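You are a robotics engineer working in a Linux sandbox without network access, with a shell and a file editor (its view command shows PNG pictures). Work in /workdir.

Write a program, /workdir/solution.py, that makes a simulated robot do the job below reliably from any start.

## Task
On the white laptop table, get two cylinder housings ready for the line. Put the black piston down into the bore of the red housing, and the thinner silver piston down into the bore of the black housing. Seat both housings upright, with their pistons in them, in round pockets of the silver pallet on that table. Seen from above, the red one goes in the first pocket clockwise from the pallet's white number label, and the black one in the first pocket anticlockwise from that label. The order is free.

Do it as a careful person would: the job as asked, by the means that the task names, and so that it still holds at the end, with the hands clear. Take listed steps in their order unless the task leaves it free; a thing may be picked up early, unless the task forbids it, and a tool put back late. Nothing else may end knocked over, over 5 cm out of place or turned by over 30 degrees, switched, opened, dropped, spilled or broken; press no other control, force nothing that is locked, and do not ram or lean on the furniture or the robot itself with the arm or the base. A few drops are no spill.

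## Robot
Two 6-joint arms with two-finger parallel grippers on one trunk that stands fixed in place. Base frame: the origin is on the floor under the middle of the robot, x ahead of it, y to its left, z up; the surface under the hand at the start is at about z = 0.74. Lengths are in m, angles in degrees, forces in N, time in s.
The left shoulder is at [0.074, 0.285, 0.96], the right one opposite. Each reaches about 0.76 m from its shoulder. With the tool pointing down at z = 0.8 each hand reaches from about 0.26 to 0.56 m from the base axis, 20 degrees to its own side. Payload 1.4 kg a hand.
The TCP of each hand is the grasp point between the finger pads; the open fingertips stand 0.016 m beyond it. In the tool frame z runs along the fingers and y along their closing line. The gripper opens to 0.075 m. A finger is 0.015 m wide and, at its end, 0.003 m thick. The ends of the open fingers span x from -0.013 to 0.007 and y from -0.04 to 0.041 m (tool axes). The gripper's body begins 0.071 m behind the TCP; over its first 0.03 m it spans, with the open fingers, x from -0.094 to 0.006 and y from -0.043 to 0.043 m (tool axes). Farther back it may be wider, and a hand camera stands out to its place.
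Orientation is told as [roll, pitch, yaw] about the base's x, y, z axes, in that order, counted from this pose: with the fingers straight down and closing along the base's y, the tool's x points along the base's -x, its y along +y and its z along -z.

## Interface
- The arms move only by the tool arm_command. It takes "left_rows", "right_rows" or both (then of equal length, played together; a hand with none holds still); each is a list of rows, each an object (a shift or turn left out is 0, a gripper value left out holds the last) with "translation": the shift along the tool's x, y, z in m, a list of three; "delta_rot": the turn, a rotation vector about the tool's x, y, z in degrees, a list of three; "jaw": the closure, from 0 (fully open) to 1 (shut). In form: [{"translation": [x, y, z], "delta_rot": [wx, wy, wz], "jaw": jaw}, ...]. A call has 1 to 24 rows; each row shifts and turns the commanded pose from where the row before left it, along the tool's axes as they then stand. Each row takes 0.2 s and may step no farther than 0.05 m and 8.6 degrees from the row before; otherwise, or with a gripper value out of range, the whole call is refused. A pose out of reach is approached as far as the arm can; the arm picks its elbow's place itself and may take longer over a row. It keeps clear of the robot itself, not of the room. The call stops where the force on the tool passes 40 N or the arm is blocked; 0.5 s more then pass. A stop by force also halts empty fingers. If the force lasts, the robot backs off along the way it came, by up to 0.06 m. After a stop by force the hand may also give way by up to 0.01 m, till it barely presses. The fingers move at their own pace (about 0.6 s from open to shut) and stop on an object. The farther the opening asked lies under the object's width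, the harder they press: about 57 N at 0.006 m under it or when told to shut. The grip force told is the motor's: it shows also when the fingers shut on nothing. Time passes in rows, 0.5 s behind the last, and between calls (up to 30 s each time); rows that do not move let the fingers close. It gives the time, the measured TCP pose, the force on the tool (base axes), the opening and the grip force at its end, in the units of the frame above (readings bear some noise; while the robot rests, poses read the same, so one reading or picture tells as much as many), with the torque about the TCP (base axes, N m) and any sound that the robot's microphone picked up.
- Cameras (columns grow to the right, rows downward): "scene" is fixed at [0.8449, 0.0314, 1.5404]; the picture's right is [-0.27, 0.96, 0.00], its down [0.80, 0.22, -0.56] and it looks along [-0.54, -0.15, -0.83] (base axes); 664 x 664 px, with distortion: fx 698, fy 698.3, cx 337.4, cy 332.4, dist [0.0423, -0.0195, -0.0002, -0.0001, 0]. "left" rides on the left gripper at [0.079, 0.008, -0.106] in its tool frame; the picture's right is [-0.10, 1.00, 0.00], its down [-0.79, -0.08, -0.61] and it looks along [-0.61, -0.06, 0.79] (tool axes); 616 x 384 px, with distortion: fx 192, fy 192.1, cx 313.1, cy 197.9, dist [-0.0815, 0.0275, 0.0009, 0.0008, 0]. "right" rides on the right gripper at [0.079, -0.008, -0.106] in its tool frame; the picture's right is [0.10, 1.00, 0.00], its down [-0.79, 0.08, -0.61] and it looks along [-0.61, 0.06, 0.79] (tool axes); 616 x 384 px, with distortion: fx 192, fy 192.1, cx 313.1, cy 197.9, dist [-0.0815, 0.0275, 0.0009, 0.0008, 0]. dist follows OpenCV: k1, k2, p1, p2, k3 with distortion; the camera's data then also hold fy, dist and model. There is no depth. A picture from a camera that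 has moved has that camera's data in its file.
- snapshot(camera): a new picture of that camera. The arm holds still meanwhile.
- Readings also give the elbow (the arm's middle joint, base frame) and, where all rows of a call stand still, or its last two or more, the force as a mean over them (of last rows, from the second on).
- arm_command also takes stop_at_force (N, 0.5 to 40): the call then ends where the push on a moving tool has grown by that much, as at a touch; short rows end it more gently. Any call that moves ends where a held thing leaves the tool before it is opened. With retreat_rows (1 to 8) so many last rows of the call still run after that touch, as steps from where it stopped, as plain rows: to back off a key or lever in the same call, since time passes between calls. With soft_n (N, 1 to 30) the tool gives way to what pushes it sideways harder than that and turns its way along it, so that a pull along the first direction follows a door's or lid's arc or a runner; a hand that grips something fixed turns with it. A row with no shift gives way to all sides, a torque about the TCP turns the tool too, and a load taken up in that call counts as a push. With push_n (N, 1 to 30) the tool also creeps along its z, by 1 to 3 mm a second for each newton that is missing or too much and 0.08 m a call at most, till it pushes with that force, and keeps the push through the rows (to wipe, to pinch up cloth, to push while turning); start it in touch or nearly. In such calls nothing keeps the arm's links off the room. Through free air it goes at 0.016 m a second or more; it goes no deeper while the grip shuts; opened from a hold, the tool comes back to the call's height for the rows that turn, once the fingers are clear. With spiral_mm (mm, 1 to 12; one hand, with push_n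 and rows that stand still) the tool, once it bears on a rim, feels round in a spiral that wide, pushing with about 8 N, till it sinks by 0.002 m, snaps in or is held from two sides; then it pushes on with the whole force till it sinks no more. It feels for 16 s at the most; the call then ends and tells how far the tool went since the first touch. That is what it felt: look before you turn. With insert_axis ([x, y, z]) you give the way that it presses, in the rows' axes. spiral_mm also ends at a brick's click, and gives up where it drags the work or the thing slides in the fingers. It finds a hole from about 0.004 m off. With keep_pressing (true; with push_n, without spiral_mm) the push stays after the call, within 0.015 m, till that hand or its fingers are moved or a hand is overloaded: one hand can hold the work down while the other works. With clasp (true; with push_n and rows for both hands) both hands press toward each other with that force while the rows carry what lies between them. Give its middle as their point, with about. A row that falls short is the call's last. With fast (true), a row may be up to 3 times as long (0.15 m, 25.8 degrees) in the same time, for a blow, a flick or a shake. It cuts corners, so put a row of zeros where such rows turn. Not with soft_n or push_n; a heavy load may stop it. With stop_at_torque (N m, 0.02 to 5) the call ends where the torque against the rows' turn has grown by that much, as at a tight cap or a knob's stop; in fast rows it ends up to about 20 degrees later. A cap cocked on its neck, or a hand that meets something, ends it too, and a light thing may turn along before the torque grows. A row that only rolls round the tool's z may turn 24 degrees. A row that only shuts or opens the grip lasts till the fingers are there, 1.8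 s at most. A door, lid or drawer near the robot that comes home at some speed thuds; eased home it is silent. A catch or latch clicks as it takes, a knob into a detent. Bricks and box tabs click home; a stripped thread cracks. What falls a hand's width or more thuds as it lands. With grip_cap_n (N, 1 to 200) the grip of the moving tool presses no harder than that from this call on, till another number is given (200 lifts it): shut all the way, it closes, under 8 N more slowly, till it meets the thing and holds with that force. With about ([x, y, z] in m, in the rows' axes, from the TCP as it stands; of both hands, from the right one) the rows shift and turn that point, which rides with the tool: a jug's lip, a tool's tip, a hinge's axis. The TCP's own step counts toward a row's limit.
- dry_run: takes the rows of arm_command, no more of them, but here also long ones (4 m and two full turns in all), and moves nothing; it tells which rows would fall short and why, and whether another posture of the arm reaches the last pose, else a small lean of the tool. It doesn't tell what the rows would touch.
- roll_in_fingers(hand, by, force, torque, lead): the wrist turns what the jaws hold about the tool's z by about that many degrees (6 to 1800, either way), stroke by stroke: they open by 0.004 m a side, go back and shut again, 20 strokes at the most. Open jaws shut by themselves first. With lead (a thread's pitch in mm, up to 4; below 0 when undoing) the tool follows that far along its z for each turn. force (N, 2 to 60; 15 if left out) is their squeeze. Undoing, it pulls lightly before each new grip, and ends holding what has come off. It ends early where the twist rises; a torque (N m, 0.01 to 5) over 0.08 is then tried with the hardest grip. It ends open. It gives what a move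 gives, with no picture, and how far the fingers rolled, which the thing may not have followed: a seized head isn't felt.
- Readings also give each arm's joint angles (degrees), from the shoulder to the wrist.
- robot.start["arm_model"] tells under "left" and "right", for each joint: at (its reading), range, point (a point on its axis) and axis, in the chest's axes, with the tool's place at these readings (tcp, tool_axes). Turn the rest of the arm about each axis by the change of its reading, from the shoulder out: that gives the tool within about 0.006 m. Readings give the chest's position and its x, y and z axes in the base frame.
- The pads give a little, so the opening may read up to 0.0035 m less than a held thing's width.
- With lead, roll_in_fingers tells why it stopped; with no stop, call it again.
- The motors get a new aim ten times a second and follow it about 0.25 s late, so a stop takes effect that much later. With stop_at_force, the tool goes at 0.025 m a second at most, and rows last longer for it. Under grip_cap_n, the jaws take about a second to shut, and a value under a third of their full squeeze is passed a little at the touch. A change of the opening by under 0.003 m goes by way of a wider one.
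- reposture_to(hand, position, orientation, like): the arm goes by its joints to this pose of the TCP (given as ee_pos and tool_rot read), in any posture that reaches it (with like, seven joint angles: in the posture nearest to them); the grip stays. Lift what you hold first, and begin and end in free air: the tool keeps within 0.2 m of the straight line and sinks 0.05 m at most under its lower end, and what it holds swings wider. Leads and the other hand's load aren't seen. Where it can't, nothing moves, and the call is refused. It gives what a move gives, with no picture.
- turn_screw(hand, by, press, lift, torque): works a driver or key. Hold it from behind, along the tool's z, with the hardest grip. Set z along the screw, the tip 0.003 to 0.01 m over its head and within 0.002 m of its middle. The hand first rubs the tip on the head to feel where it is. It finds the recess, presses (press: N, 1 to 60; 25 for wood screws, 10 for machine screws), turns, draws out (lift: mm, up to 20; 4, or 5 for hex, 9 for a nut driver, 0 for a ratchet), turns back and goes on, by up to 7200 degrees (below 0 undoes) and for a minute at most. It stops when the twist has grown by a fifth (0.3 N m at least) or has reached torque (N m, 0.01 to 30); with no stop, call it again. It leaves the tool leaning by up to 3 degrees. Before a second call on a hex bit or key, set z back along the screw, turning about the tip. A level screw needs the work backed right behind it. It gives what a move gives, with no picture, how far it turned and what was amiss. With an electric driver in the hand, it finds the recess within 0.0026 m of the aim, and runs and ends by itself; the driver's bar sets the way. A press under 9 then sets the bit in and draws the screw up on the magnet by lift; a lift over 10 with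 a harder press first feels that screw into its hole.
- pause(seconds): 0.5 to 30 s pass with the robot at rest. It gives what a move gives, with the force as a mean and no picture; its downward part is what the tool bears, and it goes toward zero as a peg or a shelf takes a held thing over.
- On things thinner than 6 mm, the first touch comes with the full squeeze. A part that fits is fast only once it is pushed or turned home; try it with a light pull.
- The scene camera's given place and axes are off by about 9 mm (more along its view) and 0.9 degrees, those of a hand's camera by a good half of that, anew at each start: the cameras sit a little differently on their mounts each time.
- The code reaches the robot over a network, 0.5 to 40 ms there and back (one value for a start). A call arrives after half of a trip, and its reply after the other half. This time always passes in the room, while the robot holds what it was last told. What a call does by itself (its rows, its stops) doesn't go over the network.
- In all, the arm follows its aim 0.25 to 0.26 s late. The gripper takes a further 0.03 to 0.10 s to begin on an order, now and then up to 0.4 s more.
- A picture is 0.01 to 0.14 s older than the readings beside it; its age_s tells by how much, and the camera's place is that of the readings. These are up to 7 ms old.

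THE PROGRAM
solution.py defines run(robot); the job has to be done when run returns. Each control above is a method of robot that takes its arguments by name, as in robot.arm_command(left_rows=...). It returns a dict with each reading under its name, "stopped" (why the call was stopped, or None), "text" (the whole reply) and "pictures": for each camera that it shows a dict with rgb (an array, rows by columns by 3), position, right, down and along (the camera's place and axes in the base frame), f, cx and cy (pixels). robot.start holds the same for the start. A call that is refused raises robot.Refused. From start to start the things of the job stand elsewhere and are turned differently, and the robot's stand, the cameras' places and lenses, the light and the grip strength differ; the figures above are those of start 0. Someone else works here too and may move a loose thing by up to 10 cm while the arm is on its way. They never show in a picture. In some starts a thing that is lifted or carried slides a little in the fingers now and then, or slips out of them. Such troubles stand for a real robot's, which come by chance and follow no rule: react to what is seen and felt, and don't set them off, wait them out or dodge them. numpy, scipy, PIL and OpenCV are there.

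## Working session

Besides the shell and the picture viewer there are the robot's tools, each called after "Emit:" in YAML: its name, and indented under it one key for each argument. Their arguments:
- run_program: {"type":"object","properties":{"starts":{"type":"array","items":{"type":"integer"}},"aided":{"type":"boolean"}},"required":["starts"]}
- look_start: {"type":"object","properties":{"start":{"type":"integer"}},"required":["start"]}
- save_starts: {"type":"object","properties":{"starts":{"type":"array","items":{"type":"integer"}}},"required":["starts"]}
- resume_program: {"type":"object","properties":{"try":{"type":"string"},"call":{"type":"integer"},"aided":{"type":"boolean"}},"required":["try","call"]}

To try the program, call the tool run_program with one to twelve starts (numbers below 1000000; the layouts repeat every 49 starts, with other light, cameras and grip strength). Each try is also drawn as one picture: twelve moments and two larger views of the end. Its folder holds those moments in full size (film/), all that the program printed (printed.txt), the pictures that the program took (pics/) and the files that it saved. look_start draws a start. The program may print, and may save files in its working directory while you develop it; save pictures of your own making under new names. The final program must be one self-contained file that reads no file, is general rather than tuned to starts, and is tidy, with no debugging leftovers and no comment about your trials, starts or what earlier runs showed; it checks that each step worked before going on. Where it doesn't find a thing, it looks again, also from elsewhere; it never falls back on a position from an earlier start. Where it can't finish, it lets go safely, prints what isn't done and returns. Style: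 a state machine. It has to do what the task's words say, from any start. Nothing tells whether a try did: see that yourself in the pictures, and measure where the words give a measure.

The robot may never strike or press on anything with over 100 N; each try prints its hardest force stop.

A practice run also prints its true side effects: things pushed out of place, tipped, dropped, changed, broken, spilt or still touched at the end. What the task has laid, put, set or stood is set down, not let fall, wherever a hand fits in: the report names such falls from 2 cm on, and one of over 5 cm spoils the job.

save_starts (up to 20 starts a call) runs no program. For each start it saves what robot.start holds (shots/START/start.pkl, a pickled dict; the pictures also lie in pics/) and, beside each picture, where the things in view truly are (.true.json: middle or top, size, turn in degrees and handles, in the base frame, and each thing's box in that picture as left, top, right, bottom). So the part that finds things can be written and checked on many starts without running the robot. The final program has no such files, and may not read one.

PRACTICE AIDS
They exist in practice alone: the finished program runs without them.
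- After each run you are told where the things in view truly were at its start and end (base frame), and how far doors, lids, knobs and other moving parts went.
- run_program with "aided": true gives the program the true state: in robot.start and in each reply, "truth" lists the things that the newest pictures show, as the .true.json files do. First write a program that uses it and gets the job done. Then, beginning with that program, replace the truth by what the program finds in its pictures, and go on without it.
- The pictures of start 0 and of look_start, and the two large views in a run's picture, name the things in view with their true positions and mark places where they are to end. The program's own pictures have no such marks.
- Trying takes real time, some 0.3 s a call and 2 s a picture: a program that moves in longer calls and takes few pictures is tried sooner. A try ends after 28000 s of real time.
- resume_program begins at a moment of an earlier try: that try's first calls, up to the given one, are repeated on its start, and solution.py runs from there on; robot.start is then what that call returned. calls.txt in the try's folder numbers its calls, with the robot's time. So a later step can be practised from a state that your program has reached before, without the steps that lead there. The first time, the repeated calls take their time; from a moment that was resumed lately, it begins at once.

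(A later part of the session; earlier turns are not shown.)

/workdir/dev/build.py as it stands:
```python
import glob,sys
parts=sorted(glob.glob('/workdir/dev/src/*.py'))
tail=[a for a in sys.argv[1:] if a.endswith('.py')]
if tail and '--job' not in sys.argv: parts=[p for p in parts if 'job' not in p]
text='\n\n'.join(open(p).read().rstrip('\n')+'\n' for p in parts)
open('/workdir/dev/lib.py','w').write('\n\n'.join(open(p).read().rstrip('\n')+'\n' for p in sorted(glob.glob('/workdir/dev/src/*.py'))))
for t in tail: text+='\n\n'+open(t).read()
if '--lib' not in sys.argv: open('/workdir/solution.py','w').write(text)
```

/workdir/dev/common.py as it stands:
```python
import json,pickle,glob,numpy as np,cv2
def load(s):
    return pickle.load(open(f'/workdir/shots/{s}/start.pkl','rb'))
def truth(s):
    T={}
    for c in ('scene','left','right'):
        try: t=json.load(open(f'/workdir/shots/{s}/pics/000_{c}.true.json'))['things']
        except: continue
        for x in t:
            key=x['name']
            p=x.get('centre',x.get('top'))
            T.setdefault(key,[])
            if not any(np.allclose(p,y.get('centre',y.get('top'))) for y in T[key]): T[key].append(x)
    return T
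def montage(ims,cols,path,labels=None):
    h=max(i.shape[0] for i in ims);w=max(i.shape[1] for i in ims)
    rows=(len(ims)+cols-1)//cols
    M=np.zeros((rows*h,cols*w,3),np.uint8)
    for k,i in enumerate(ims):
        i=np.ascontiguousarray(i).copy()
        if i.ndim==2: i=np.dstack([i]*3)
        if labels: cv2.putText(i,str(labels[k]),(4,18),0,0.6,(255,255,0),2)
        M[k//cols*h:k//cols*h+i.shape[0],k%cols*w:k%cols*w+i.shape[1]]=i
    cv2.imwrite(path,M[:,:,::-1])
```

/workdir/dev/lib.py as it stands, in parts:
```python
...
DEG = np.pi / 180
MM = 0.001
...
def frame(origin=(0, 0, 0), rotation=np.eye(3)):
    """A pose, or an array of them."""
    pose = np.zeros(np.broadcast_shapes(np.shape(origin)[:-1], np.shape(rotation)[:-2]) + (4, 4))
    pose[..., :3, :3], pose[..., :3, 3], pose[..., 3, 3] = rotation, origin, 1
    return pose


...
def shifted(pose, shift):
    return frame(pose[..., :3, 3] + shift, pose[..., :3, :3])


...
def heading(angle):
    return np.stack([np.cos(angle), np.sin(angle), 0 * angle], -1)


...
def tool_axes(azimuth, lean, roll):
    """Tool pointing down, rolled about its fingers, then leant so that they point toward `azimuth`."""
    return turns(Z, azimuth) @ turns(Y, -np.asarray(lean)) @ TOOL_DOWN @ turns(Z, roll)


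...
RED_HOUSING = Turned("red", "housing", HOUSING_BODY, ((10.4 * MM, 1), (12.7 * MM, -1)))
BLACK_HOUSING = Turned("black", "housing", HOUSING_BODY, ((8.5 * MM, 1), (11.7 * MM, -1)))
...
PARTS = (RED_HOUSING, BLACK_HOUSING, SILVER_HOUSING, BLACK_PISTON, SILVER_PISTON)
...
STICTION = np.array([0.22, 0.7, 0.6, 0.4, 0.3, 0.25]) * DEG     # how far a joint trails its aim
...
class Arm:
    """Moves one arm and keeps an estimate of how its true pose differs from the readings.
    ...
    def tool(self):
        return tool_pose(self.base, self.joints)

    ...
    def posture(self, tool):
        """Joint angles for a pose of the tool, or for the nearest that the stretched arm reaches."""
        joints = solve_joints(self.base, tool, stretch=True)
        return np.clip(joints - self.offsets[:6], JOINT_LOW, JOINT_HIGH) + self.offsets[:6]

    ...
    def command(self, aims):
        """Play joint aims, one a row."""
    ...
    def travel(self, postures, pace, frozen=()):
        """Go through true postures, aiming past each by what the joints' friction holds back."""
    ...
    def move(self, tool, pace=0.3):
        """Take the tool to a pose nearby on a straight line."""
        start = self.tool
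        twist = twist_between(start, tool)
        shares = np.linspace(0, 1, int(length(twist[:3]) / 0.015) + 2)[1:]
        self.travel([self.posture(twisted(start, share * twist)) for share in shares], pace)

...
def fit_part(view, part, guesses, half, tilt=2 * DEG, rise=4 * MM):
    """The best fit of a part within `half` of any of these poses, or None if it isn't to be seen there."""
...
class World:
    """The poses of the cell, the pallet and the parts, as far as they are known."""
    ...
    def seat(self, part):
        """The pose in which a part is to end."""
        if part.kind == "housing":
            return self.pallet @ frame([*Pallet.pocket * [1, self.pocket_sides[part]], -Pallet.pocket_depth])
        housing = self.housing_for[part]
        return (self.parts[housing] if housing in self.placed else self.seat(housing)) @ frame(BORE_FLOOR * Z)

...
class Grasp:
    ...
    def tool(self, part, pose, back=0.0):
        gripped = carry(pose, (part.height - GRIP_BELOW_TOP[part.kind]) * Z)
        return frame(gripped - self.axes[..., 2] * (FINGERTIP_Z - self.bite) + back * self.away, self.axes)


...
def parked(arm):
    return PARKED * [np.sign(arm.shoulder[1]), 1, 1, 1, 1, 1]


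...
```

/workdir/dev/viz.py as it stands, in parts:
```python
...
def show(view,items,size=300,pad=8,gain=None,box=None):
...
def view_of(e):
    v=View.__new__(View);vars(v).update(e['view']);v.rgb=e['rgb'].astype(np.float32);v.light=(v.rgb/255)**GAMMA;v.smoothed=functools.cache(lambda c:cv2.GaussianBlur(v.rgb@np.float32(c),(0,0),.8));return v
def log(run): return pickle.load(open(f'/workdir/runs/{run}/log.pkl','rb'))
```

```bash
cd /workdir/runs; cat > ../dev/brief.sh <<'E'
#!/bin/bash
# brief.sh run [from] [to] : states and outcomes only
grep -v -E "^    (look|correct|pallet True|mount|search_pallet)|^      fit" /workdir/runs/$1/log.txt | sed -n "${2:-1},${3:-400}p" | sed -E 's/ cpu[0-9]+//; s/ +/ /g' | cut -c1-130
E
chmod +x ../dev/brief.sh; sed -n '151,400p' 012_start2/log.txt | grep -v -E "^    (correct|pallet True)" | sed -E 's/ cpu[0-9]+//; s/ +/ /g'| cut -c1-130 | head -120
```

```text
 150.7 c90 insert black housing r w39.0 q[42. 35. 99. 53. -1. 1.]
 slide cost 1.2 tilt 8 off [-6.3 -0.3 12. ]
 nudged [-6.3 -0.3 12. ]
 slid to [ 2. -0.7 0.8] [-5.1, -4.9, 3.2]
 slid to [ 2.8 -0.2 0.3] [2.8, 3.7, 2.7]
 160.8 c95 inspect black housing r w58.1 q[ 42. 21. 113. 40. -1. 1.]
 look 26 right
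 fit black housing x8 sup 0.51 seen 1.00 ev 32 z 776.8 tilt 1.8
 housing True [-0.2 0.1 0. ] tilt 0.2
 162.2 c97 choose black housing r w58.1 q[ 44. 16. 120. 29. -0. 3.]
 162.2 c97 approach black piston r w58.1 q[ 44. 16. 120. 29. -0. 3.]
 grasp cost 0.0 lean 35 skew 0 bite 6 away [0. 0. 1.] at [ 539.3 -201.3 740. ] tilt 0
 look 27 right
 fit black piston x1 sup 0.73 seen 1.00 ev 26 z 737.4 tilt 1.0
 fit black piston x50 sup 0.71 seen 1.00 ev 26 z 737.7 tilt 1.1
 part True moved [ 1.2 -3.2 0. ] tilt 0
 fit silver piston x1 sup 0.46 seen 1.00 ev 23 z 742.0 tilt 1.7
 look 28 right
 fit black piston x1 sup 0.69 seen 1.00 ev 26 z 739.5 tilt 1.5
 part True moved [ 0.4 -0.6 0. ] tilt 0
 look 29 right
 fit black piston x1 sup 0.66 seen 1.00 ev 25 z 740.1 tilt 2.4
 part True moved [0. 0.6 0. ] tilt 0
 176.7 c106 grip black piston r w24.3 q[ 8. 42. 103. -0. -1. 1.]
 grasp error (tool) [ 1.6 -0.2 -0.4]
 179.8 c109 lift black piston r w7.5 q[ 8. 42. 103. -0. -1. 1.]
 look 30 right
 hold [ 9.5 0.1 26.8] lean 32.6 change [-1.2 0.1 -0.3] -2.3 
 181.4 c111 carry black piston r w7.5 q[ 8. 35. 101. 8. -1. 1.]
 185.2 c112 align black piston r w7.5 q[43. 35. 85. 46. -1. 1.]
 look 31 right
 hold [ 9.2 0.3 27.2] lean 33.5 change [-0.4 0.1 0.4] 0.8 
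 fit red housing x8 sup 0.52 seen 0.77 ev 27 z 777.6 tilt 1.5
 housing True [0.8 0.6 0.1] tilt 0.0
 look 32 right
 hold [ 9.3 0.1 27.8] lean 36.2 change [ 0.1 -0.2 0.5] 2.7 
 fit red housing x8 sup 0.55 seen 0.70 ev 27 z 776.7 tilt 3.8
 housing True [0.9 0.6 0.1] tilt 0.1
 189.9 c116 insert black piston r w7.5 q[43. 35. 90. 40. -0. 1.]
 slide cost 0.0 tilt 20 off [-6.5 0. 7. ]
 nudged [-6.5 0. 7. ]
 slid to [ 4. 0.5 -8.1] [-2.7, -3.3, 1.0]
 slid to [ 1.7 -0.1 -9.1] [4.6, 5.1, -1.5]
 200.1 c121 inspect black piston r w24.4 q[ 43. 22. 108. 19. -1. 1.]
 look 33 right
 fit red housing x8 sup 0.44 seen 1.00 ev 27 z 775.6 tilt 2.8
 housing True [ 0.3 -0.3 -0. ] tilt 0.1
 piston True (array([ 0. , -0.5, 0. ]), 11.5)
 201.5 c123 choose black piston r w24.4 q[44. 33. 94. 32. -0. 2.]
 201.5 c123 approach silver piston r w24.4 q[44. 33. 94. 32. -0. 2.]
 grasp cost 0.1 lean 25 skew 0 bite 6 away [0. 0. 1.] at [ 570.8 -289.9 740. ] tilt 0
 look 34 right
 fit silver piston x1 sup 0.45 seen 1.00 ev 21 z 739.5 tilt 1.6
 fit silver piston x50 sup 0.37 seen 1.00 ev 16 z 743.3 tilt 15.4
 part True moved [-4.2 2.6 0. ] tilt 0
 fit silver housing x1 sup 0.48 seen 0.66 ev 23 z 738.5 tilt 2.1
 look 35 right
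 fit silver piston x1 sup 0.46 seen 1.00 ev 23 z 737.3 tilt 1.2
 part True moved [2.8 0.5 0. ] tilt 0
 look 36 right
 fit silver piston x1 sup 0.43 seen 1.00 ev 20 z 740.3 tilt 1.3
 part True moved [-0.1 0.3 0. ] tilt 0
 215.2 c132 grip silver piston r w24.4 q[-1. 52. 79. 23. -1. 1.]
 grasp error (tool) [-2.1 -1. -0.2]
 218.4 c135 lift silver piston r w7.0 q[-1. 52. 79. 23. -1. 0.]
 look 37 right
 hold [13.3 0.4 28.6] lean 22.2 change [-0.6 0.4 -1.5] -3.2 
 219.9 c137 carry silver piston r w7.0 q[-1. 48. 74. 32. -1. 0.]
 225.2 c138 align silver piston r w7.4 q[ 41. 23. 105. 50. -5. -9.]
 look 38 right
 hold [18.2 -0.6 21.9] lean 22.4 change [ 4.9 -1. -6.7] 0.2 
 fit black housing x8 sup 0.57 seen 0.76 ev 27 z 779.2 tilt 1.6
 housing False [-0.2 -0.2 2.2] tilt 1.6
 227.8 c140 put_aside silver piston r w7.4 q[ 41. 23. 104. 50. -5. -10.]
 240.9 c146 choose silver piston r w24.1 q[ 1. 32. 106. 19. -1. 1.]
 240.9 c146 approach black housing r w24.1 q[ 1. 32. 106. 19. -1. 1.]
 grasp cost 0.9 lean -0 skew -0 bite 6 away [ 0. -0. 1.] at [281.2 -73.1 779.2] tilt 2
 look 39 right
 fit black housing x1 sup 0.57 seen 1.00 ev 36 z 779.5 tilt 2.3
 part True moved [-0.1 -0.6 0.3] tilt 2
 look 40 right
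 fit black housing x1 sup 0.40 seen 1.00 ev 21 z 777.9 tilt 2.9
 part True moved [ 0.2 0.9 -1.5] tilt 3
 look 41 right
 fit black housing x1 None
 part False moved [1.6 1.6 0. ] tilt 3
 254.4 c155 search black housing r w58.1 q[ 43. 28. 112. 38. -1. -12.]
 look 42 right
 discover black housing True [126.6 -54.4 759.9] 90
 254.4 c156 choose black housing r w58.1 q[ 43. 28. 112. 38. -1. -12.]
 254.4 c156 search black housing r w58.1 q[ 43. 28. 112. 38. -1. -12.]
 look 43 right
 discover black housing True [280.6 -75.3 781. ] 0
 262.0 c158 choose black housing r w58.1 q[ 20. -5. 126. 73. -33. -113.]
 262.0 c158 approach black housing r w58.1 q[ 20. -5. 126. 73. -33. -113.]
 grasp cost 0.8 lean -0 skew 0 bite 6 away [0. 0. 1.] at [280.6 -75.3 781. ] tilt 0
 look 44 right
 fit black housing x1 sup 0.53 seen 1.00 ev 32 z 779.0 tilt 1.9
 part True moved [ 2.4 2. -2. ] tilt 2
 look 45 right
 fit black housing x1 sup 0.47 seen 1.00 ev 27 z 777.8 tilt 2.2
 part True moved [ 0.8 0.1 -1.2] tilt 2
 look 46 right
 fit black housing x1 None
 part False moved [-1.8 -1.6 0. ] tilt 2
 277.9 c167 search black housing r w58.1 q[ 42. 30. 110. 40. -1. 1.]
 look 47 scene
 discover black housing True [257.4 -44. 740. ] 0
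 286.1 c170 choose black housing r w58.1 q[-30. -24. 95. 70. -0. -0.]
 286.1 c170 search black housing r w58.1 q[-30. -24. 95. 70. -0. -0.]
 look 48 right
 discover black housing False False False
 297.3 c173 search black housing r w58.1 q[-6. 54. 55. 60. -1. 2.]
 look 49 right
 discover black housing False False False
 300.4 c175 search black housing r w58.1 q[10. 33. 93. 44. -1. 2.]
 look 50 right
 discover black housing False False False
 305.1 c177 search black housing r w58.1 q[17. 56. 54. 44. -0. 2.]
 look 51 right
```

```bash
cd /workdir/dev; cat >> viz.py <<'E'
NAMED={str(p):p for p in PARTS}
def looks(run): return [e for e in log(run) if e['k']=='look']
def tr(e,name,k=0):
    t=[t for t in e['truth'] if t['name']==name]
    return t[k] if len(t)>k else None
E
cat > g4.py <<'E'
from viz import *
L=looks('012_start2');ims=[];lab=[]
for n in (10,17,18,26,33,38,39,41):
    e=L[n];v=view_of(e);p=RED_HOUSING if n in(10,33) else BLACK_HOUSING
    nxt=L[n+1];W=World();W.pallet=e['pallet']
    f=fit_part(v,p,[W.seat(p)],.01,4*DEG) 
    t=tr(e,'small-bore housing');print(n,t and (t['centre'],t['tilt'],t['foot_top_z']))
    ims.append(show(v,[(p,f.pose if f else W.seat(p))],375,14));lab.append(n)
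montage(ims,4,'/tmp/m.png',lab)
E
python g4.py
```

```text
10 ([0.474, -0.179, 0.752], 0, [0.74, 0.765])
17 ([0.297, -0.088, 0.792], 6, [0.777, 0.806])
18 ([0.297, -0.088, 0.792], 6, [0.777, 0.806])
26 ([0.296, -0.088, 0.789], 0, [0.777, 0.802])
33 ([0.296, -0.088, 0.789], 0, [0.777, 0.802])
38 ([0.296, -0.088, 0.789], 0, [0.777, 0.802])
39 ([0.296, -0.088, 0.789], 0, [0.777, 0.802])
41 ([0.296, -0.088, 0.789], 0, [0.777, 0.802])
```

View /tmp/m.png

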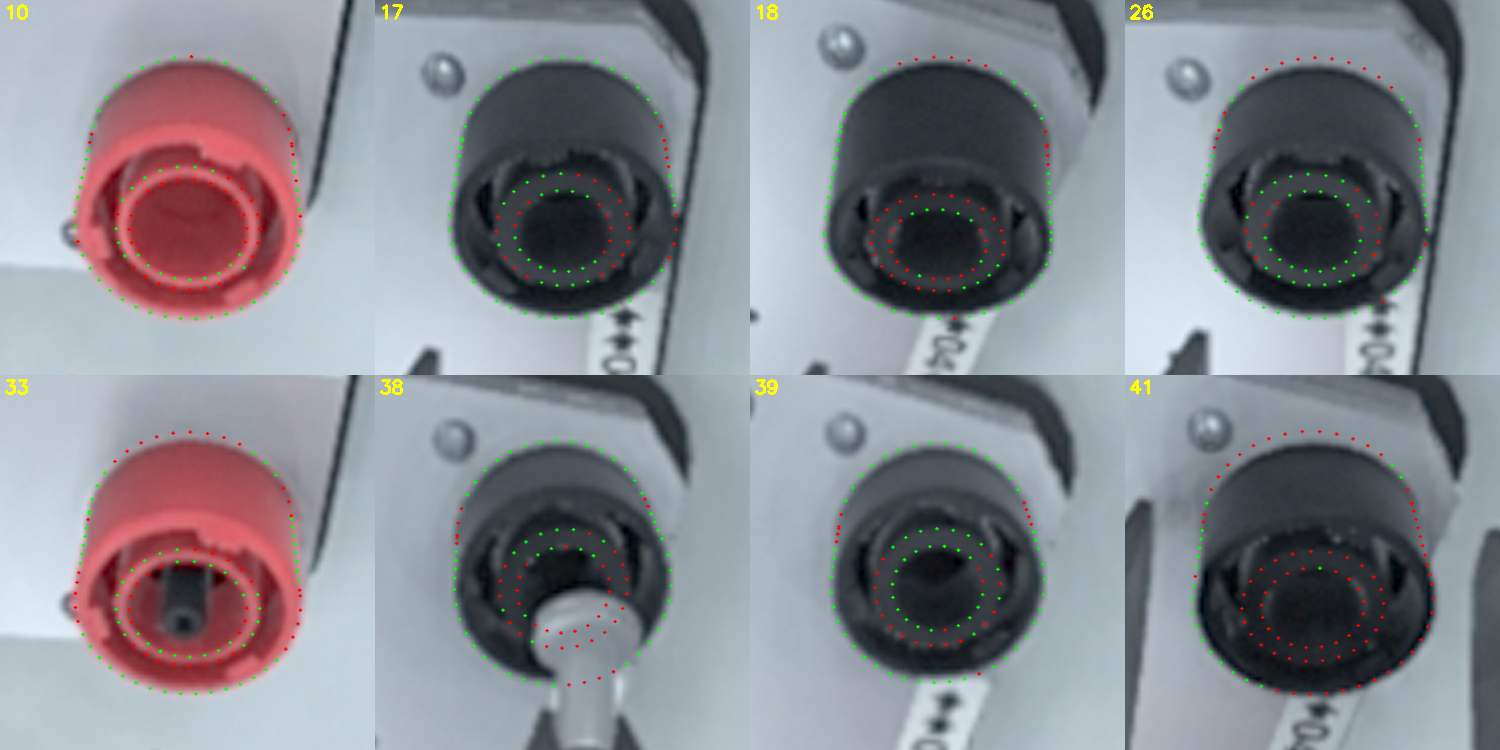

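```bash
cd /workdir/runs; for r in 012_start35 012_start0 012_start26; do echo == $r; grep -E "insert|slid|nudged|housing (True|False)|STOP" $r/log.txt | grep -v discover | sed -E 's/ cpu[0-9]+//; s/ +/ /g' | cut -c1-120 | head -44; done
```

```text
== 012_start35
 99.6 c53 insert red housing r w38.8 q[40. 75. 24. 87. -0. 37.]
 slide cost 1.4 tilt 8 off [ 7.9 -1.4 10.6]
 nudged [ 7.9 0.1 12.8]
 slid to [14.5 1.3 2.8] [-2.2, -2.1, 13.1]
 slid to [9.3 2. 3.9] [7.5, 6.1, 3.4]
 housing False [6.7 5.1 3.7] tilt 11.6
 housing False [5. 3.7 3.2] tilt 9.5
 housing False [6.3 4.2 4.6] tilt 11.0
 151.8 c87 insert red housing r w38.6 q[43. 70. 32. 83. -1. 1.]
 slide cost 0.7 tilt 8 off [-2.9 0.6 16.9]
 nudged [-4.1 -0.1 14.3]
 slid to [3.7 0.5 1.7] [-0.8, 0.8, 2.2]
 slid to [ 3.4 1.4 -0.2] [7.4, 6.3, 0.7]
 housing True [0.6 0.6 0.1] tilt 0.0
 244.6 c145 insert black housing r w38.3 q[33. 49. 73. 67. -1. 1.]
 slide cost 0.3 tilt 8 off [-3.8 -1.4 9.2]
 nudged [-5. 0.1 7.8]
 slid to [3.1 0. 1.3] [-2.0, -0.3, 0.7]
 slid to [ 4. -0.2 -1.6] [3.8, 2.9, 0.2]
 housing True [-0.6 0.5 0.1] tilt 0.2
 housing True [0.4 0.4 0.2] tilt 0.1
 housing True [0.4 0.3 0. ] tilt 0.1
 288.3 c174 insert black piston r w7.1 q[44. 43. 77. 46. -0. 2.]
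 slide cost 0.0 tilt 20 off [-5.7 1.2 6. ]
 nudged [-6.2 0.1 5. ]
 slid to [ 3.4 0.8 -7.1] [-4.8, -5.1, 1.0]
 slid to [ 1.4 0.2 -8.4] [6.1, 6.2, -1.9]
 housing True [-1.1 -0.5 -0. ] tilt 0.1
 housing True [-0.1 0.6 0.1] tilt 0.2
 housing True [-1.1 -0.1 0.1] tilt 0.4
 housing True [-0.2 0.6 0.1] tilt 0.2
 housing True [-1.2 -0.2 -0. ] tilt 0.4
 housing True [-0.3 0.4 0.1] tilt 0.2
 housing True [-1.3 -0.3 -0. ] tilt 0.4
 housing True [-0.3 0.4 0.1] tilt 0.2
 housing True [-1.1 -0.2 0. ] tilt 0.4
 housing False [0.3 0.2 1.6] tilt 3.9
 485.2 c281 insert black housing r w39.4 q[ 26. 17. 153. -45. -16. -6.]
 slide cost 2.9 tilt 8 off [-4.5 0.5 12.8]
 nudged [-4.4 0.2 15.2]
 slid to [5.8 1.2 2.7] [-4.4, -2.6, 3.3]
 slid to [4.3 1.3 2.7] [3.9, 1.7, -0.9]
 housing False [ 0. -0. 0.] tilt 0.0
 housing False [ 0. -0. 0.] tilt 0.0
== 012_start0
 68.7 c34 insert black housing r w39.4 q[45. 49. 73. 39. -1. 0.]
 slide cost 2.7 tilt -8 off [ 6.3 0.7 13.9]
 nudged [ 6.4 -0. 13.6]
 slid to [2.3 1.1 1.1] [4.0, 4.7, 0.3]
 slid to [ 2. 2.5 -0.7] [-7.9, -10.3, 1.2]
 housing True [0.5 0.1 0.3] tilt 0.1
 113.1 c62 insert red housing r w38.8 q[39. 55. 64. 71. -2. 1.]
 slide cost 0.5 tilt 8 off [-5.6 -0.2 11.2]
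 nudged [-5.6 -0.2 11.2]
 slid to [-0.1 0.8 1.7] [-9.1, -5.8, 1.3]
 slid to [ 1. 0.7 -1.6] [6.0, 4.3, 1.3]
 housing True [-1.1 -1.2 -0.1] tilt 0.1
 housing True [0.7 0.1 0.1] tilt 0.1
 housing True [0.7 0.1 0.2] tilt 0.1
 154.9 c89 insert silver piston r w7.4 q[45. 61. 44. 66. -1. 1.]
 slide cost 0.0 tilt 20 off [-12.4 1.1 16.2]
 nudged [-12.4 -0.1 17.2]
 slid to [-13. 0.3 9.5] [-2.2, -1.4, 13.3]
 slid to [-5.9 0.6 -3.6] [4.6, 4.5, 2.1]
 slid to [-6.1 0.5 21.1] [3.0, 2.5, -2.0]
 housing False [0.7 0.1 0.2] tilt 0.1
 215.6 c124 insert black housing r w39.0 q[45. 48. 74. 38. -1. 1.]
 slide cost 2.4 tilt -8 off [ 4.3 -0.7 14.2]
 nudged [ 1.4 -0.8 12.1]
 slid to [ 0.6 -1. 5.2] [7.1, 6.0, 1.1]
 slid to [ 1.1 -1.2 1.7] [-6.7, -6.2, 0.7]
 housing True [-0.5 -0.7 0.1] tilt 0.2
 housing False [0.4 0.6 1.2] tilt 5.5
 301.0 c180 insert black housing r w39.1 q[45. 60. 51. 61. -2. -0.]
 slide cost 0.7 tilt 8 off [-3.5 0.8 14.8]
 nudged [-3.5 0.3 14.5]
 slid to [2.9 1.1 2.1] [-6.6, -5.5, 0.2]
 slid to [ 3. 2.4 -0.4] [4.9, 5.9, -0.1]
 housing True [0.5 0.1 0.3] tilt 0.1
 housing True [0.6 0.1 0.2] tilt 0.1
 housing True [0.5 0.2 0.4] tilt 0.0
 343.9 c208 insert silver piston r w7.4 q[45. 73. 23. 78. -2. 2.]
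 slide cost 0.0 tilt 20 off [-1.1 -1.2 18.4]
 nudged [ 0.1 -0.4 18. ]
 slid to [-0.6 -0.7 20.5] [-0.2, -1.4, 17.8]
 slid to [ 0.1 -0.2 4.5] [4.5, 4.6, 3.9]
 slid to [ 1.8 -0.8 30. ] [-1.5, -0.8, -2.0]
 housing False [0.9 0.4 1.7] tilt 7.6
 STOP/SOUND None ["right hand out of reach, approached as far as the arm can: row 12 (row 12: the arm would meet the rob
== 012_start26
 70.3 c31 insert red housing r w39.4 q[56. 48. 73. 32. -1. 1.]
 slide cost 1.9 tilt -8 off [ 5.3 1.6 12.9]
 nudged [ 5.5 -0.2 14.9]
 slid to [2.1 0.7 3.6] [2.3, 3.6, 1.6]
 slid to [2.8 1. 2.4] [-1.5, -2.1, 1.9]
 housing False [2.3 0.1 3.3] tilt 6.9
 housing False [3.7 2.1 1. ] tilt 7.6
 housing False [ 1. -0.1 3.5] tilt 4.1
 116.3 c64 insert red housing r w39.0 q[56. 68. 33. 66. -1. 2.]
 slide cost 0.5 tilt 8 off [-15.5 -0.5 10. ]
 nudged [-16.2 -0.2 8.8]
 STOP/SOUND stopped in row 12 (right hand): the force on the tool passed its limit at 40 N (the readings are from after 
 131.2 c73 insert red housing r w39.0 q[56. 49. 69. 35. -2. 2.]
 slide cost 2.4 tilt -8 off [ 8.4 1.3 19.9]
 nudged [14.6 -0.2 21.9]
 slid to [3.5 0.4 2.7] [5.3, 9.1, -0.2]
 slid to [4.7 0.7 2.7] [-5.5, -7.9, 0.7]
 housing False [3.6 2.9 3.4] tilt 9.3
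 housing False [4.4 3.7 1.8] tilt 9.1
 housing False [3.9 2.9 2.9] tilt 9.3
 175.5 c105 insert red housing r w39.1 q[56. 58. 52. 51. -1. 2.]
 slide cost 0.2 tilt 8 off [-2.5 -0.7 13.7]
 nudged [-3.2 -0.1 13.8]
 slid to [ 3.5 -0.6 0.4] [-6.0, -7.3, 0.8]
 slid to [ 2.7 -1.3 -1.3] [3.5, 7.1, 0.8]
 housing True [0.7 0.9 0.2] tilt 0.1
 215.0 c134 insert black housing r w39.1 q[60. 57. 60. 68. -1. 1.]
 slide cost 0.4 tilt 8 off [-8.5 -1.8 8.6]
 nudged [-8.7 -1.1 6.2]
 slid to [ 0.8 -1.9 3.2] [-3.7, -6.8, 1.0]
 slid to [ 1.1 -2.6 0.3] [3.6, 6.9, 1.8]
 housing True [ 0.7 -0.1 0.1] tilt 0.2
 housing True [0.7 0.9 0.2] tilt 0.1
 housing True [0.6 0.8 0.1] tilt 0.1
 262.5 c166 insert black piston r w6.9 q[56. 56. 51. 53. -1. 1.]
 slide cost 0.0 tilt 20 off [-6.3 -3. 10.2]
 nudged [-9.6 -0.2 10.6]
 slid to [ 5.2 -0.1 1.4] [-5.8, -7.9, -0.3]
 slid to [ 7. -1. -0.7] [4.3, 5.9, 1.6]
 slid to [ 8.8 -1.7 25.2] [-1.1, 0.0, -1.7]
 housing True [0.6 0.5 0. ] tilt 0.1
 housing True [0.6 0.5 0.1] tilt 0.1
 283.6 c176 insert black piston r w6.9 q[56. 55. 53. 51. -1. 1.]
 slide cost 0.0 tilt 20 off [-5.3 0.7 10.3]
```

```bash
cd /workdir/runs; awk '/ approach silver piston/{f=1} f' 012_start0/log.txt | sed -E 's/ cpu[0-9]+//; s/ +/ /g' | cut -c1-140 | head -62; grep -n "approach\|recover" 012_start0/log.txt | sed -n 6,16p | cut -c1-120
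```

```text
 123.1 c69 approach silver piston r w57.9 q[41. 35. 91. 41. -1. 3.]
 grasp cost 0.0 lean 35 skew 0 bite 6 away [0. 0. 1.] at [ 443. -352.6 740. ] tilt 0
 look 18 right
 fit silver piston x1 sup 0.46 seen 1.00 ev 23 z 736.8 tilt 1.8
 fit silver piston x50 sup 0.39 seen 1.00 ev 18 z 743.2 tilt 11.8
 correct sup 0.46 ev 23 dev [3.4] offs [ 0.7 -0.9 0.6 -1.7 1. -0.9 -10.8 -9.4]
 part True moved [0.7 3.3 0. ] tilt 0
 fit silver housing x1 sup 0.55 seen 1.00 ev 48 z 737.7 tilt 0.6
 look 19 right
 fit silver piston x1 sup 0.46 seen 1.00 ev 24 z 738.2 tilt 1.7
 correct sup 0.46 ev 24 dev [2.] offs [ 0.7 -1.4 1.2 -2.1 1. -0.9 -10.2 -9.1]
 part True moved [2.8 2.8 0. ] tilt 0
 look 20 right
 fit silver piston x1 sup 0.45 seen 1.00 ev 24 z 741.5 tilt 1.6
 correct sup 0.45 ev 24 dev [-1.3] offs [ 0.7 -0.9 0.5 -1.9 1. -0.9 -10.7 -9.3]
 part True moved [ 0.3 -0.2 0. ] tilt 0
 139.1 c78 grip silver piston r w24.2 q[ -6. 29. 129. -10. -0. 2.]
 grasp error (tool) [ 0.4 -0.4 1.6]
 142.0 c81 lift silver piston r w7.4 q[ -6. 29. 129. -10. -1. 2.]
 look 21 right
 hold [ 9.2 0.2 24.3] lean 32.7 change [-0.6 0.2 -1.2] -1.8 
 143.6 c83 carry silver piston r w7.4 q[ -6. 20. 127. 1. -1. 2.]
 150.1 c85 align silver piston r w7.4 q[45. 56. 51. 63. -1. 1.]
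 look 22 right
 hold [10.5 -0.1 23. ] lean 30.0 change [ 1.3 -0.2 -1.3] -2.7 
 correct sup 0.62 ev 98 dev [-4.8 -0.9 0.2] offs [ 0.7 -0.4 0.8 -1.9 1.5 -1. -10.7 -9.4]
 pallet True moved [ 4.3 -0.1 0.1]
 fit black housing x8 sup 0.54 seen 0.72 ev 26 z 777.9 tilt 3.1
 housing True [0.7 0.1 0.1] tilt 0.1
 look 23 right
 hold [14.5 -0.8 16.5] lean 27.6 change [ 4. -0.7 -6.5] -2.4 
 correct sup 0.64 ev 96 dev [ 0.1 -0.1 -0.2] offs [ 0.7 -0.4 0.8 -1.9 1.7 -0.5 -10.6 -9.4]
 pallet True moved [ 0.8 -0.4 -0.6]
 fit black housing x8 sup 0.52 seen 0.71 ev 24 z 777.7 tilt 2.4
 housing True [0.7 0.1 0.2] tilt 0.1
 154.9 c89 insert silver piston r w7.4 q[45. 61. 44. 66. -1. 1.]
 slide cost 0.0 tilt 20 off [-12.4 1.1 16.2]
 nudged [-12.4 -0.1 17.2]
 slid to [-13. 0.3 9.5] [-2.2, -1.4, 13.3]
 slid to [-5.9 0.6 -3.6] [4.6, 4.5, 2.1]
 slid to [-6.1 0.5 21.1] [3.0, 2.5, -2.0]
 172.2 c95 align silver piston r w7.4 q[45. 49. 65. 47. -1. 1.]
 look 24 right
 hold [14.4 -0.7 16.8] lean 26.7 change [-0.1 0. 0.3] -1.0 
 correct sup 0.68 ev 118 dev [-0.6 0.2 0.1] offs [ 0.7 -0.3 0.8 -1.9 1.5 -0.8 -10.7 -9.4]
 pallet True moved [-1.6 -0.9 0.4]
 fit black housing x8 None
 housing False [0.7 0.1 0.2] tilt 0.1
 176.3 c97 put_aside silver piston r w7.4 q[45. 77. 15. 88. -2. -0.]
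 189.5 c103 choose silver piston r w24.3 q[ 5. 25. 123. 1. -21. -28.]
 189.5 c103 approach black housing r w24.3 q[ 5. 25. 123. 1. -21. -28.]
 grasp cost 1.7 lean 15 skew 0 bite 6 away [-0. 0. 1.] at [399.2 50.5 777.2] tilt 0
 look 25 right
 correct sup 0.68 ev 103 dev [ 1.2 -0.3 -0. ] offs [ 0.7 -0.4 0.6 -1.5 1.7 -1.1 -10.8 -9.4]
 pallet True moved [ 0.6 -0.7 0.2]
 fit black housing x1 sup 0.54 seen 1.00 ev 35 z 777.6 tilt 1.8
 part True moved [ 0.1 -0.6 0.5] tilt 2
 look 26 right
 correct sup 0.64 ev 93 dev [-0.7 0.4 0. ] offs [ 0.7 -0.2 0.4 -1.6 1.5 -0.9 -10.8 -9.4]
 pallet True moved [ 0.2 1.2 -0.3]
 fit black housing x1 sup 0.54 seen 1.00 ev 37 z 776.9 tilt 2.0
 part True moved [ 0.6 1.3 -0.7] tilt 2
232: 273.5 c159 approach black housing r w24.4 q[ 10.  30. 111.  13.  -2.   1.] cpu49
276: 313.2 c188 approach silver piston r w58.3 q[46. 61. 44. 61. -2.  1.] cpu55
325: 377.7 c221 approach black housing r w24.1 q[ 10.  29. 114.  16.  -2.   2.] cpu63
335: 387.6 c226 approach black housing r w57.8 q[45. 44. 72. 44. -2.  2.] cpu65
344: 395.1 c231 approach black piston r w57.8 q[41. 53. 55. 60. -2.  1.] cpu68
358: 410.6 c239 approach black piston r w24.2 q[ 7. 56. 43. 54. -3.  6.] cpu72
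360: 416.4 c242 recover black piston r w24.2 q[ 3. 58. 60. 11. -3.  5.] cpu72
362: 417.4 c243 approach black piston r w24.2 q[ 3. 58. 60. 11. -3.  5.] cpu73
364: 421.1 c246 recover black piston r w24.2 q[ 3. 58. 60. 10. -3.  5.] cpu73
366: 422.1 c247 approach black piston r w24.2 q[ 3. 58. 60. 10. -3.  5.] cpu74
368: 425.6 c250 recover black piston r w24.2 q[ 3. 58. 59. 10. -3.  5.] cpu74
```

```bash
cd /workdir/runs; awk '$1+0>283 && !/^ /{f=1} f' 012_start26/log.txt | grep -v -E "^    (correct|pallet True)|^      fit" | sed -E 's/ cpu[0-9]+//; s/ +/ /g' | cut -c1-130 | head -100
```

```text
(no output)
```

```bash
cd /workdir/dev; cat > g4.py <<'E'
from viz import *
ims=[];lab=[]
for r,ns in (('012_start0',(20,21,22,23)),('012_start2',(36,37,38,30))):
  L=looks(r)
  for n in ns:
    e=L[n];v=view_of(e);p=NAMED[e['part']];h=L[n+1]['hold'] if L[n+1]['hold'] is not None else e['hold']
    pose=e['tool']@h if e['hold'] is not None else L[n]['parts'][e['part']]
    ims.append(show(v,[(p,pose)],375,14));lab.append(n)
montage(ims,4,'/tmp/m.png',lab)
E
python g4.py
```

```text
(no output)
```

View /tmp/m.png

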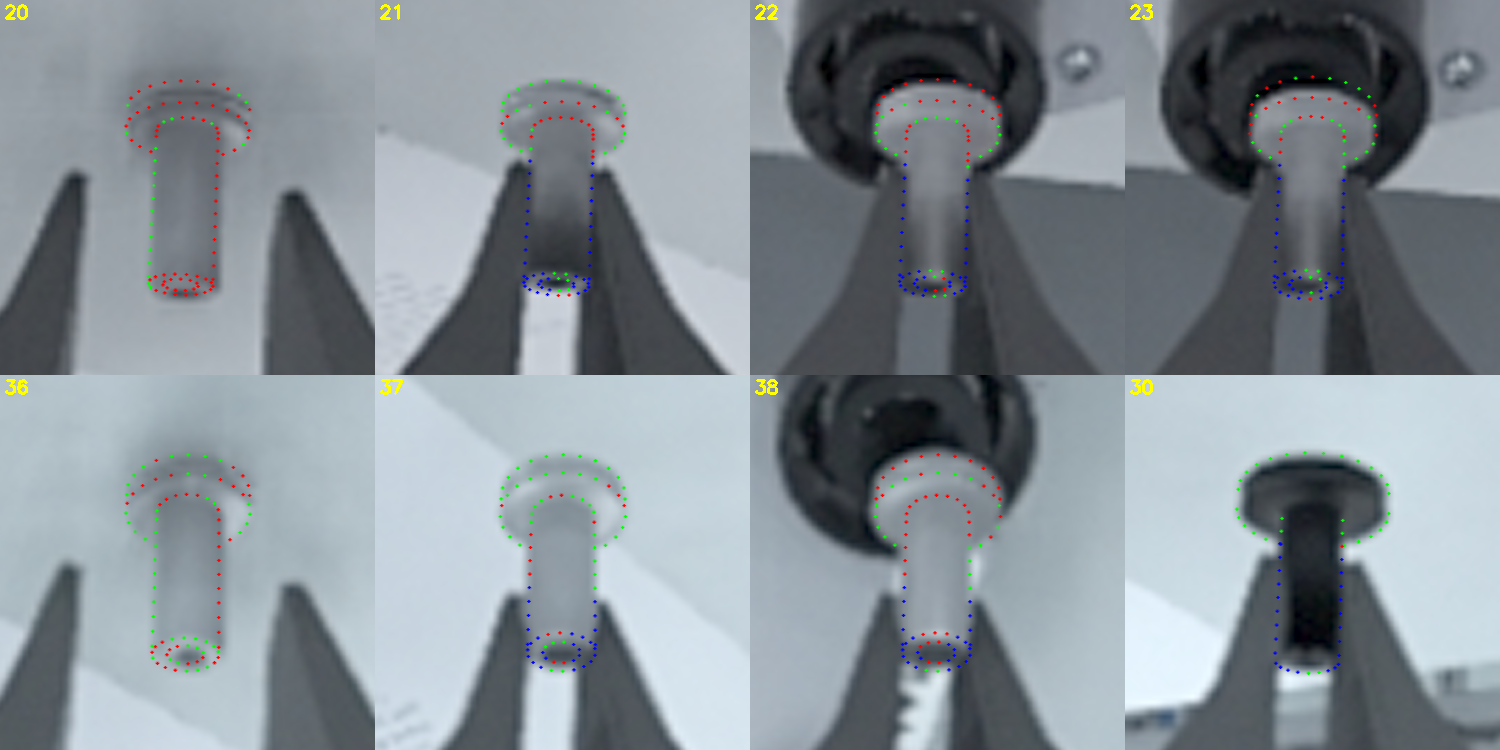

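```bash
cd /workdir/dev; cat > x4.py <<'E'
import pickle
def run(robot):
    L=Arm(robot,'left');A=Arm(robot,'right');L.travel([parked(L)],.8);rng=np.random.default_rng(1);out=[]
    alt=np.array([1,1,-1,1,1,1])
    for r,lean in ((.40,5),(.58,35)):
        T=frame(A.shoulder*[1,1,0]+r*heading(25*DEG)+.87*Z,tool_axes(25*DEG,lean*DEG,0));q=A.posture(T);A.travel([A.posture(shifted(T,.03*Z))],.7)
        for rep in range(5):
            for var in range(6):
                A.move(shifted(T,rng.uniform([-.01,-.004,.012],[.01,.004,.025])),.6)
                line=np.linspace(A.read,q,7)[1:];zig=(-1.)**np.arange(8)
                if var==0: A.move(T,.12)
                if var==1: A.command(list(np.r_[line,[q,q]]+np.outer(zig,STICTION*1.1))+[q])
                if var==2: A.command(list(np.r_[line,[q,q]]+np.outer(zig,STICTION*1.6*alt))+[q])
                if var==3: A.command(list(line[1::2])+list(q+np.outer(zig*np.linspace(1.6,.6,8),STICTION))+[q])
                if var==4: A.command(list(line[1::2])+list(q+np.outer(zig*np.linspace(2.5,.8,8),STICTION*alt))+[q])
                if var==5: A.command(list(np.r_[line,[q,q]]+np.outer(zig,STICTION*2.4*alt))+[q])
                e=A.tool[:3,3]-T[:3,3];out.append((r,var,*(A.read-q)/DEG,e@heading(25*DEG)/MM,e@heading(115*DEG)/MM,e[2]/MM))
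    pickle.dump(out,open('out.pkl','wb'))
E
python build.py x4.py --job
```

```text
(no output)
```

Emit:
run_program:
  starts: [26,35,13]
  aided: true

```text
start 26: the program ran to its end; ended at 209 s after 123 calls; force stops 0; side effects: none; picture: runs/013_start26/film.png
truly, at the start (base frame, m): large piston middle [0.552, -0.148, 0.752], turned -54.0 degrees; housing red top [0.501, -0.161, 0.743], turned 58.0 degrees; small piston middle [0.542, -0.261, 0.752], turned 71.0 degrees; housing black top [0.464, -0.105, 0.743], turned -106.0 degrees; large-bore housing middle [0.501, -0.161, 0.752], turned 48.0 degrees; fourth pocket of pallet 04 top [0.366, 0.121, 0.777], turned 130.0 degrees; small-bore housing middle [0.464, -0.105, 0.752], turned -12.0 degrees; second pocket of pallet 04 top [0.281, 0.05, 0.777], turned 130.0 degrees; carrier pallet middle [0.345, 0.059, 0.76], turned 130.0 degrees; network plug tab middle [0.308, -0.215, 0.765], turned to -0.0 degrees (shut 0.0, open 18.0); network plug middle [0.309, -0.214, 0.754], turned -137.0 degrees; network lead middle [0.479, -0.046, 0.745]; laptop middle [0.192, -0.378, 0.752], turned -137.0 degrees; large-bore housing middle [0.481, -0.339, 0.752], turned 135.0 degrees; laptop lid middle [0.323, -0.518, 0.869], turned to 125.1 degrees (shut 0.0, open 135.0); air pressure knob middle [0.751, 0.126, 0.943], turned to 180.0 degrees (shut 0.0, open 240.0)
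truly, at the end (base frame, m): large piston middle [0.552, -0.148, 0.752], turned -54.0 degrees; housing red top [0.501, -0.161, 0.743], turned 58.0 degrees; small piston middle [0.542, -0.261, 0.752], turned 71.0 degrees; housing black top [0.464, -0.105, 0.743], turned -106.0 degrees; large-bore housing middle [0.501, -0.161, 0.752], turned 48.0 degrees; fourth pocket of pallet 04 top [0.366, 0.121, 0.777], turned 130.0 degrees; small-bore housing middle [0.464, -0.105, 0.752], turned -12.0 degrees; second pocket of pallet 04 top [0.281, 0.05, 0.777], turned 130.0 degrees; network lead middle [0.479, -0.046, 0.745]; teaching pin middle [0.758, 0.088, 0.805], turned 135.0 degrees; small piston middle [0.827, -0.012, 0.818], turned 135.0 degrees; small piston middle [0.844, -0.03, 0.818], turned 135.0 degrees; large piston middle [0.847, 0.007, 0.818], turned 135.0 degrees; small piston middle [0.862, -0.047, 0.818], turned 135.0 degrees; carrier pallet middle [0.345, 0.059, 0.76], turned 130.0 degrees; paper sheet middle [0.721, -0.3, 0.74]
truly, parts that move: network plug tab turns from 0 (shut) to 18 (open) degrees: -0 at the start, -0 to -0 on the way, -0 at the end; laptop lid turns from 0 (shut) to 135 (open) degrees: 125.1 at the start, 125.1 to 125.1 on the way, 125.1 at the end; air pressure knob turns from 0 (shut) to 240 (open) degrees: 180 at the start, 180 to 180 on the way, 180 at the end

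start 35: the program ran to its end; ended at 214 s after 123 calls; force stops 0; side effects: none; picture: runs/013_start35/film.png
truly, at the start (base frame, m): large piston middle [0.612, -0.346, 0.752], turned -111.0 degrees; housing red top [0.557, -0.273, 0.743], turned -88.0 degrees; small piston middle [0.52, -0.32, 0.752], turned 149.0 degrees; housing black top [0.468, -0.226, 0.743], turned -126.0 degrees; large-bore housing middle [0.557, -0.273, 0.752], turned -98.0 degrees; fourth pocket of pallet 04 top [0.393, 0.02, 0.777], turned 174.0 degrees; small-bore housing middle [0.468, -0.226, 0.752], turned -32.0 degrees; second pocket of pallet 04 top [0.382, -0.091, 0.777], turned 174.0 degrees; network plug tab middle [0.379, -0.285, 0.765], turned to -0.0 degrees (shut 0.0, open 18.0); network plug middle [0.379, -0.285, 0.754], turned -137.0 degrees; laptop middle [0.263, -0.448, 0.752], turned -137.0 degrees; carrier pallet middle [0.421, -0.04, 0.76], turned 174.0 degrees; laptop lid middle [0.394, -0.588, 0.869], turned to 125.1 degrees (shut 0.0, open 135.0); large-bore housing middle [0.552, -0.41, 0.752], turned 135.0 degrees; network lead middle [0.549, -0.116, 0.745]
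truly, at the end (base frame, m): large piston middle [0.612, -0.346, 0.752], turned -111.0 degrees; housing red top [0.557, -0.273, 0.743], turned -88.0 degrees; small piston middle [0.52, -0.32, 0.752], turned 149.0 degrees; housing black top [0.468, -0.226, 0.743], turned -126.0 degrees; large-bore housing middle [0.557, -0.273, 0.752], turned -98.0 degrees; fourth pocket of pallet 04 top [0.393, 0.02, 0.777], turned 174.0 degrees; small-bore housing middle [0.468, -0.226, 0.752], turned -32.0 degrees; second pocket of pallet 04 top [0.382, -0.091, 0.777], turned 174.0 degrees; network lead middle [0.549, -0.116, 0.745]; carrier pallet middle [0.421, -0.04, 0.76], turned 174.0 degrees; teaching pin middle [0.829, 0.018, 0.805], turned 135.0 degrees; air pressure knob middle [0.822, 0.055, 0.943], turned to 180.0 degrees (shut 0.0, open 240.0); small piston middle [0.898, -0.083, 0.818], turned 135.0 degrees; network plug tab middle [0.379, -0.285, 0.765], turned to -0.0 degrees (shut 0.0, open 18.0); network plug middle [0.379, -0.285, 0.754], turned -137.0 degrees; small piston middle [0.915, -0.1, 0.818], turned 135.0 degrees
truly, parts that move: network plug tab turns from 0 (shut) to 18 (open) degrees: -0 at the start, -0 to -0 on the way, -0 at the end; laptop lid turns from 0 (shut) to 135 (open) degrees: 125.1 at the start, 125.1 to 125.1 on the way, 125.1 at the end; air pressure knob turns from 0 (shut) to 240 (open) degrees: 180 at the start, 180 to 180 on the way, 180 at the end

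start 13: the program ran to its end; ended at 214 s after 123 calls; force stops 0; side effects: none; picture: runs/013_start13/film.png
truly, at the start (base frame, m): large piston middle [0.665, -0.219, 0.752], turned 80.0 degrees; housing red top [0.606, -0.366, 0.743], turned 146.0 degrees; small piston middle [0.546, -0.392, 0.752], turned -152.0 degrees; housing black top [0.52, -0.346, 0.743], turned -142.0 degrees; large-bore housing middle [0.606, -0.366, 0.752], turned 136.0 degrees; fourth pocket of pallet 04 top [0.39, -0.13, 0.777], turned -13.0 degrees; small-bore housing middle [0.52, -0.346, 0.752], turned -48.0 degrees; second pocket of pallet 04 top [0.415, -0.022, 0.777], turned -13.0 degrees; carrier pallet middle [0.369, -0.068, 0.76], turned -13.0 degrees; network plug tab middle [0.344, -0.321, 0.765], turned to -0.0 degrees (shut 0.0, open 18.0); network plug middle [0.344, -0.32, 0.754], turned -137.0 degrees; laptop lid middle [0.358, -0.624, 0.869], turned to 125.1 degrees (shut 0.0, open 135.0); laptop middle [0.228, -0.484, 0.752], turned -137.0 degrees; large-bore housing middle [0.516, -0.445, 0.752], turned 135.0 degrees; network lead middle [0.514, -0.152, 0.745]
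truly, at the end (base frame, m): large piston middle [0.665, -0.219, 0.752], turned 80.0 degrees; housing red top [0.606, -0.366, 0.743], turned 146.0 degrees; small piston middle [0.546, -0.392, 0.752], turned -152.0 degrees; housing black top [0.52, -0.346, 0.743], turned -142.0 degrees; large-bore housing middle [0.606, -0.366, 0.752], turned 136.0 degrees; fourth pocket of pallet 04 top [0.39, -0.13, 0.777], turned -13.0 degrees; small-bore housing middle [0.52, -0.346, 0.752], turned -48.0 degrees; second pocket of pallet 04 top [0.415, -0.022, 0.777], turned -13.0 degrees; network lead middle [0.514, -0.152, 0.745]; teaching pin middle [0.793, -0.018, 0.805], turned 135.0 degrees; air pressure knob middle [0.787, 0.02, 0.943], turned to 180.0 degrees (shut 0.0, open 240.0); carrier pallet middle [0.369, -0.068, 0.76], turned -13.0 degrees; small piston middle [0.862, -0.118, 0.818], turned 135.0 degrees; small piston middle [0.88, -0.136, 0.818], turned 135.0 degrees; small piston middle [0.897, -0.153, 0.818], turned 135.0 degrees; large piston middle [0.917, -0.133, 0.818], turned 135.0 degrees
truly, parts that move: network plug tab turns from 0 (shut) to 18 (open) degrees: -0 at the start, -0 to -0 on the way, -0 at the end; laptop lid turns from 0 (shut) to 135 (open) degrees: 125.1 at the start, 125.1 to 125.1 on the way, 125.1 at the end; air pressure knob turns from 0 (shut) to 240 (open) degrees: 180 at the start, 180 to 180 on the way, 180 at the end
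```

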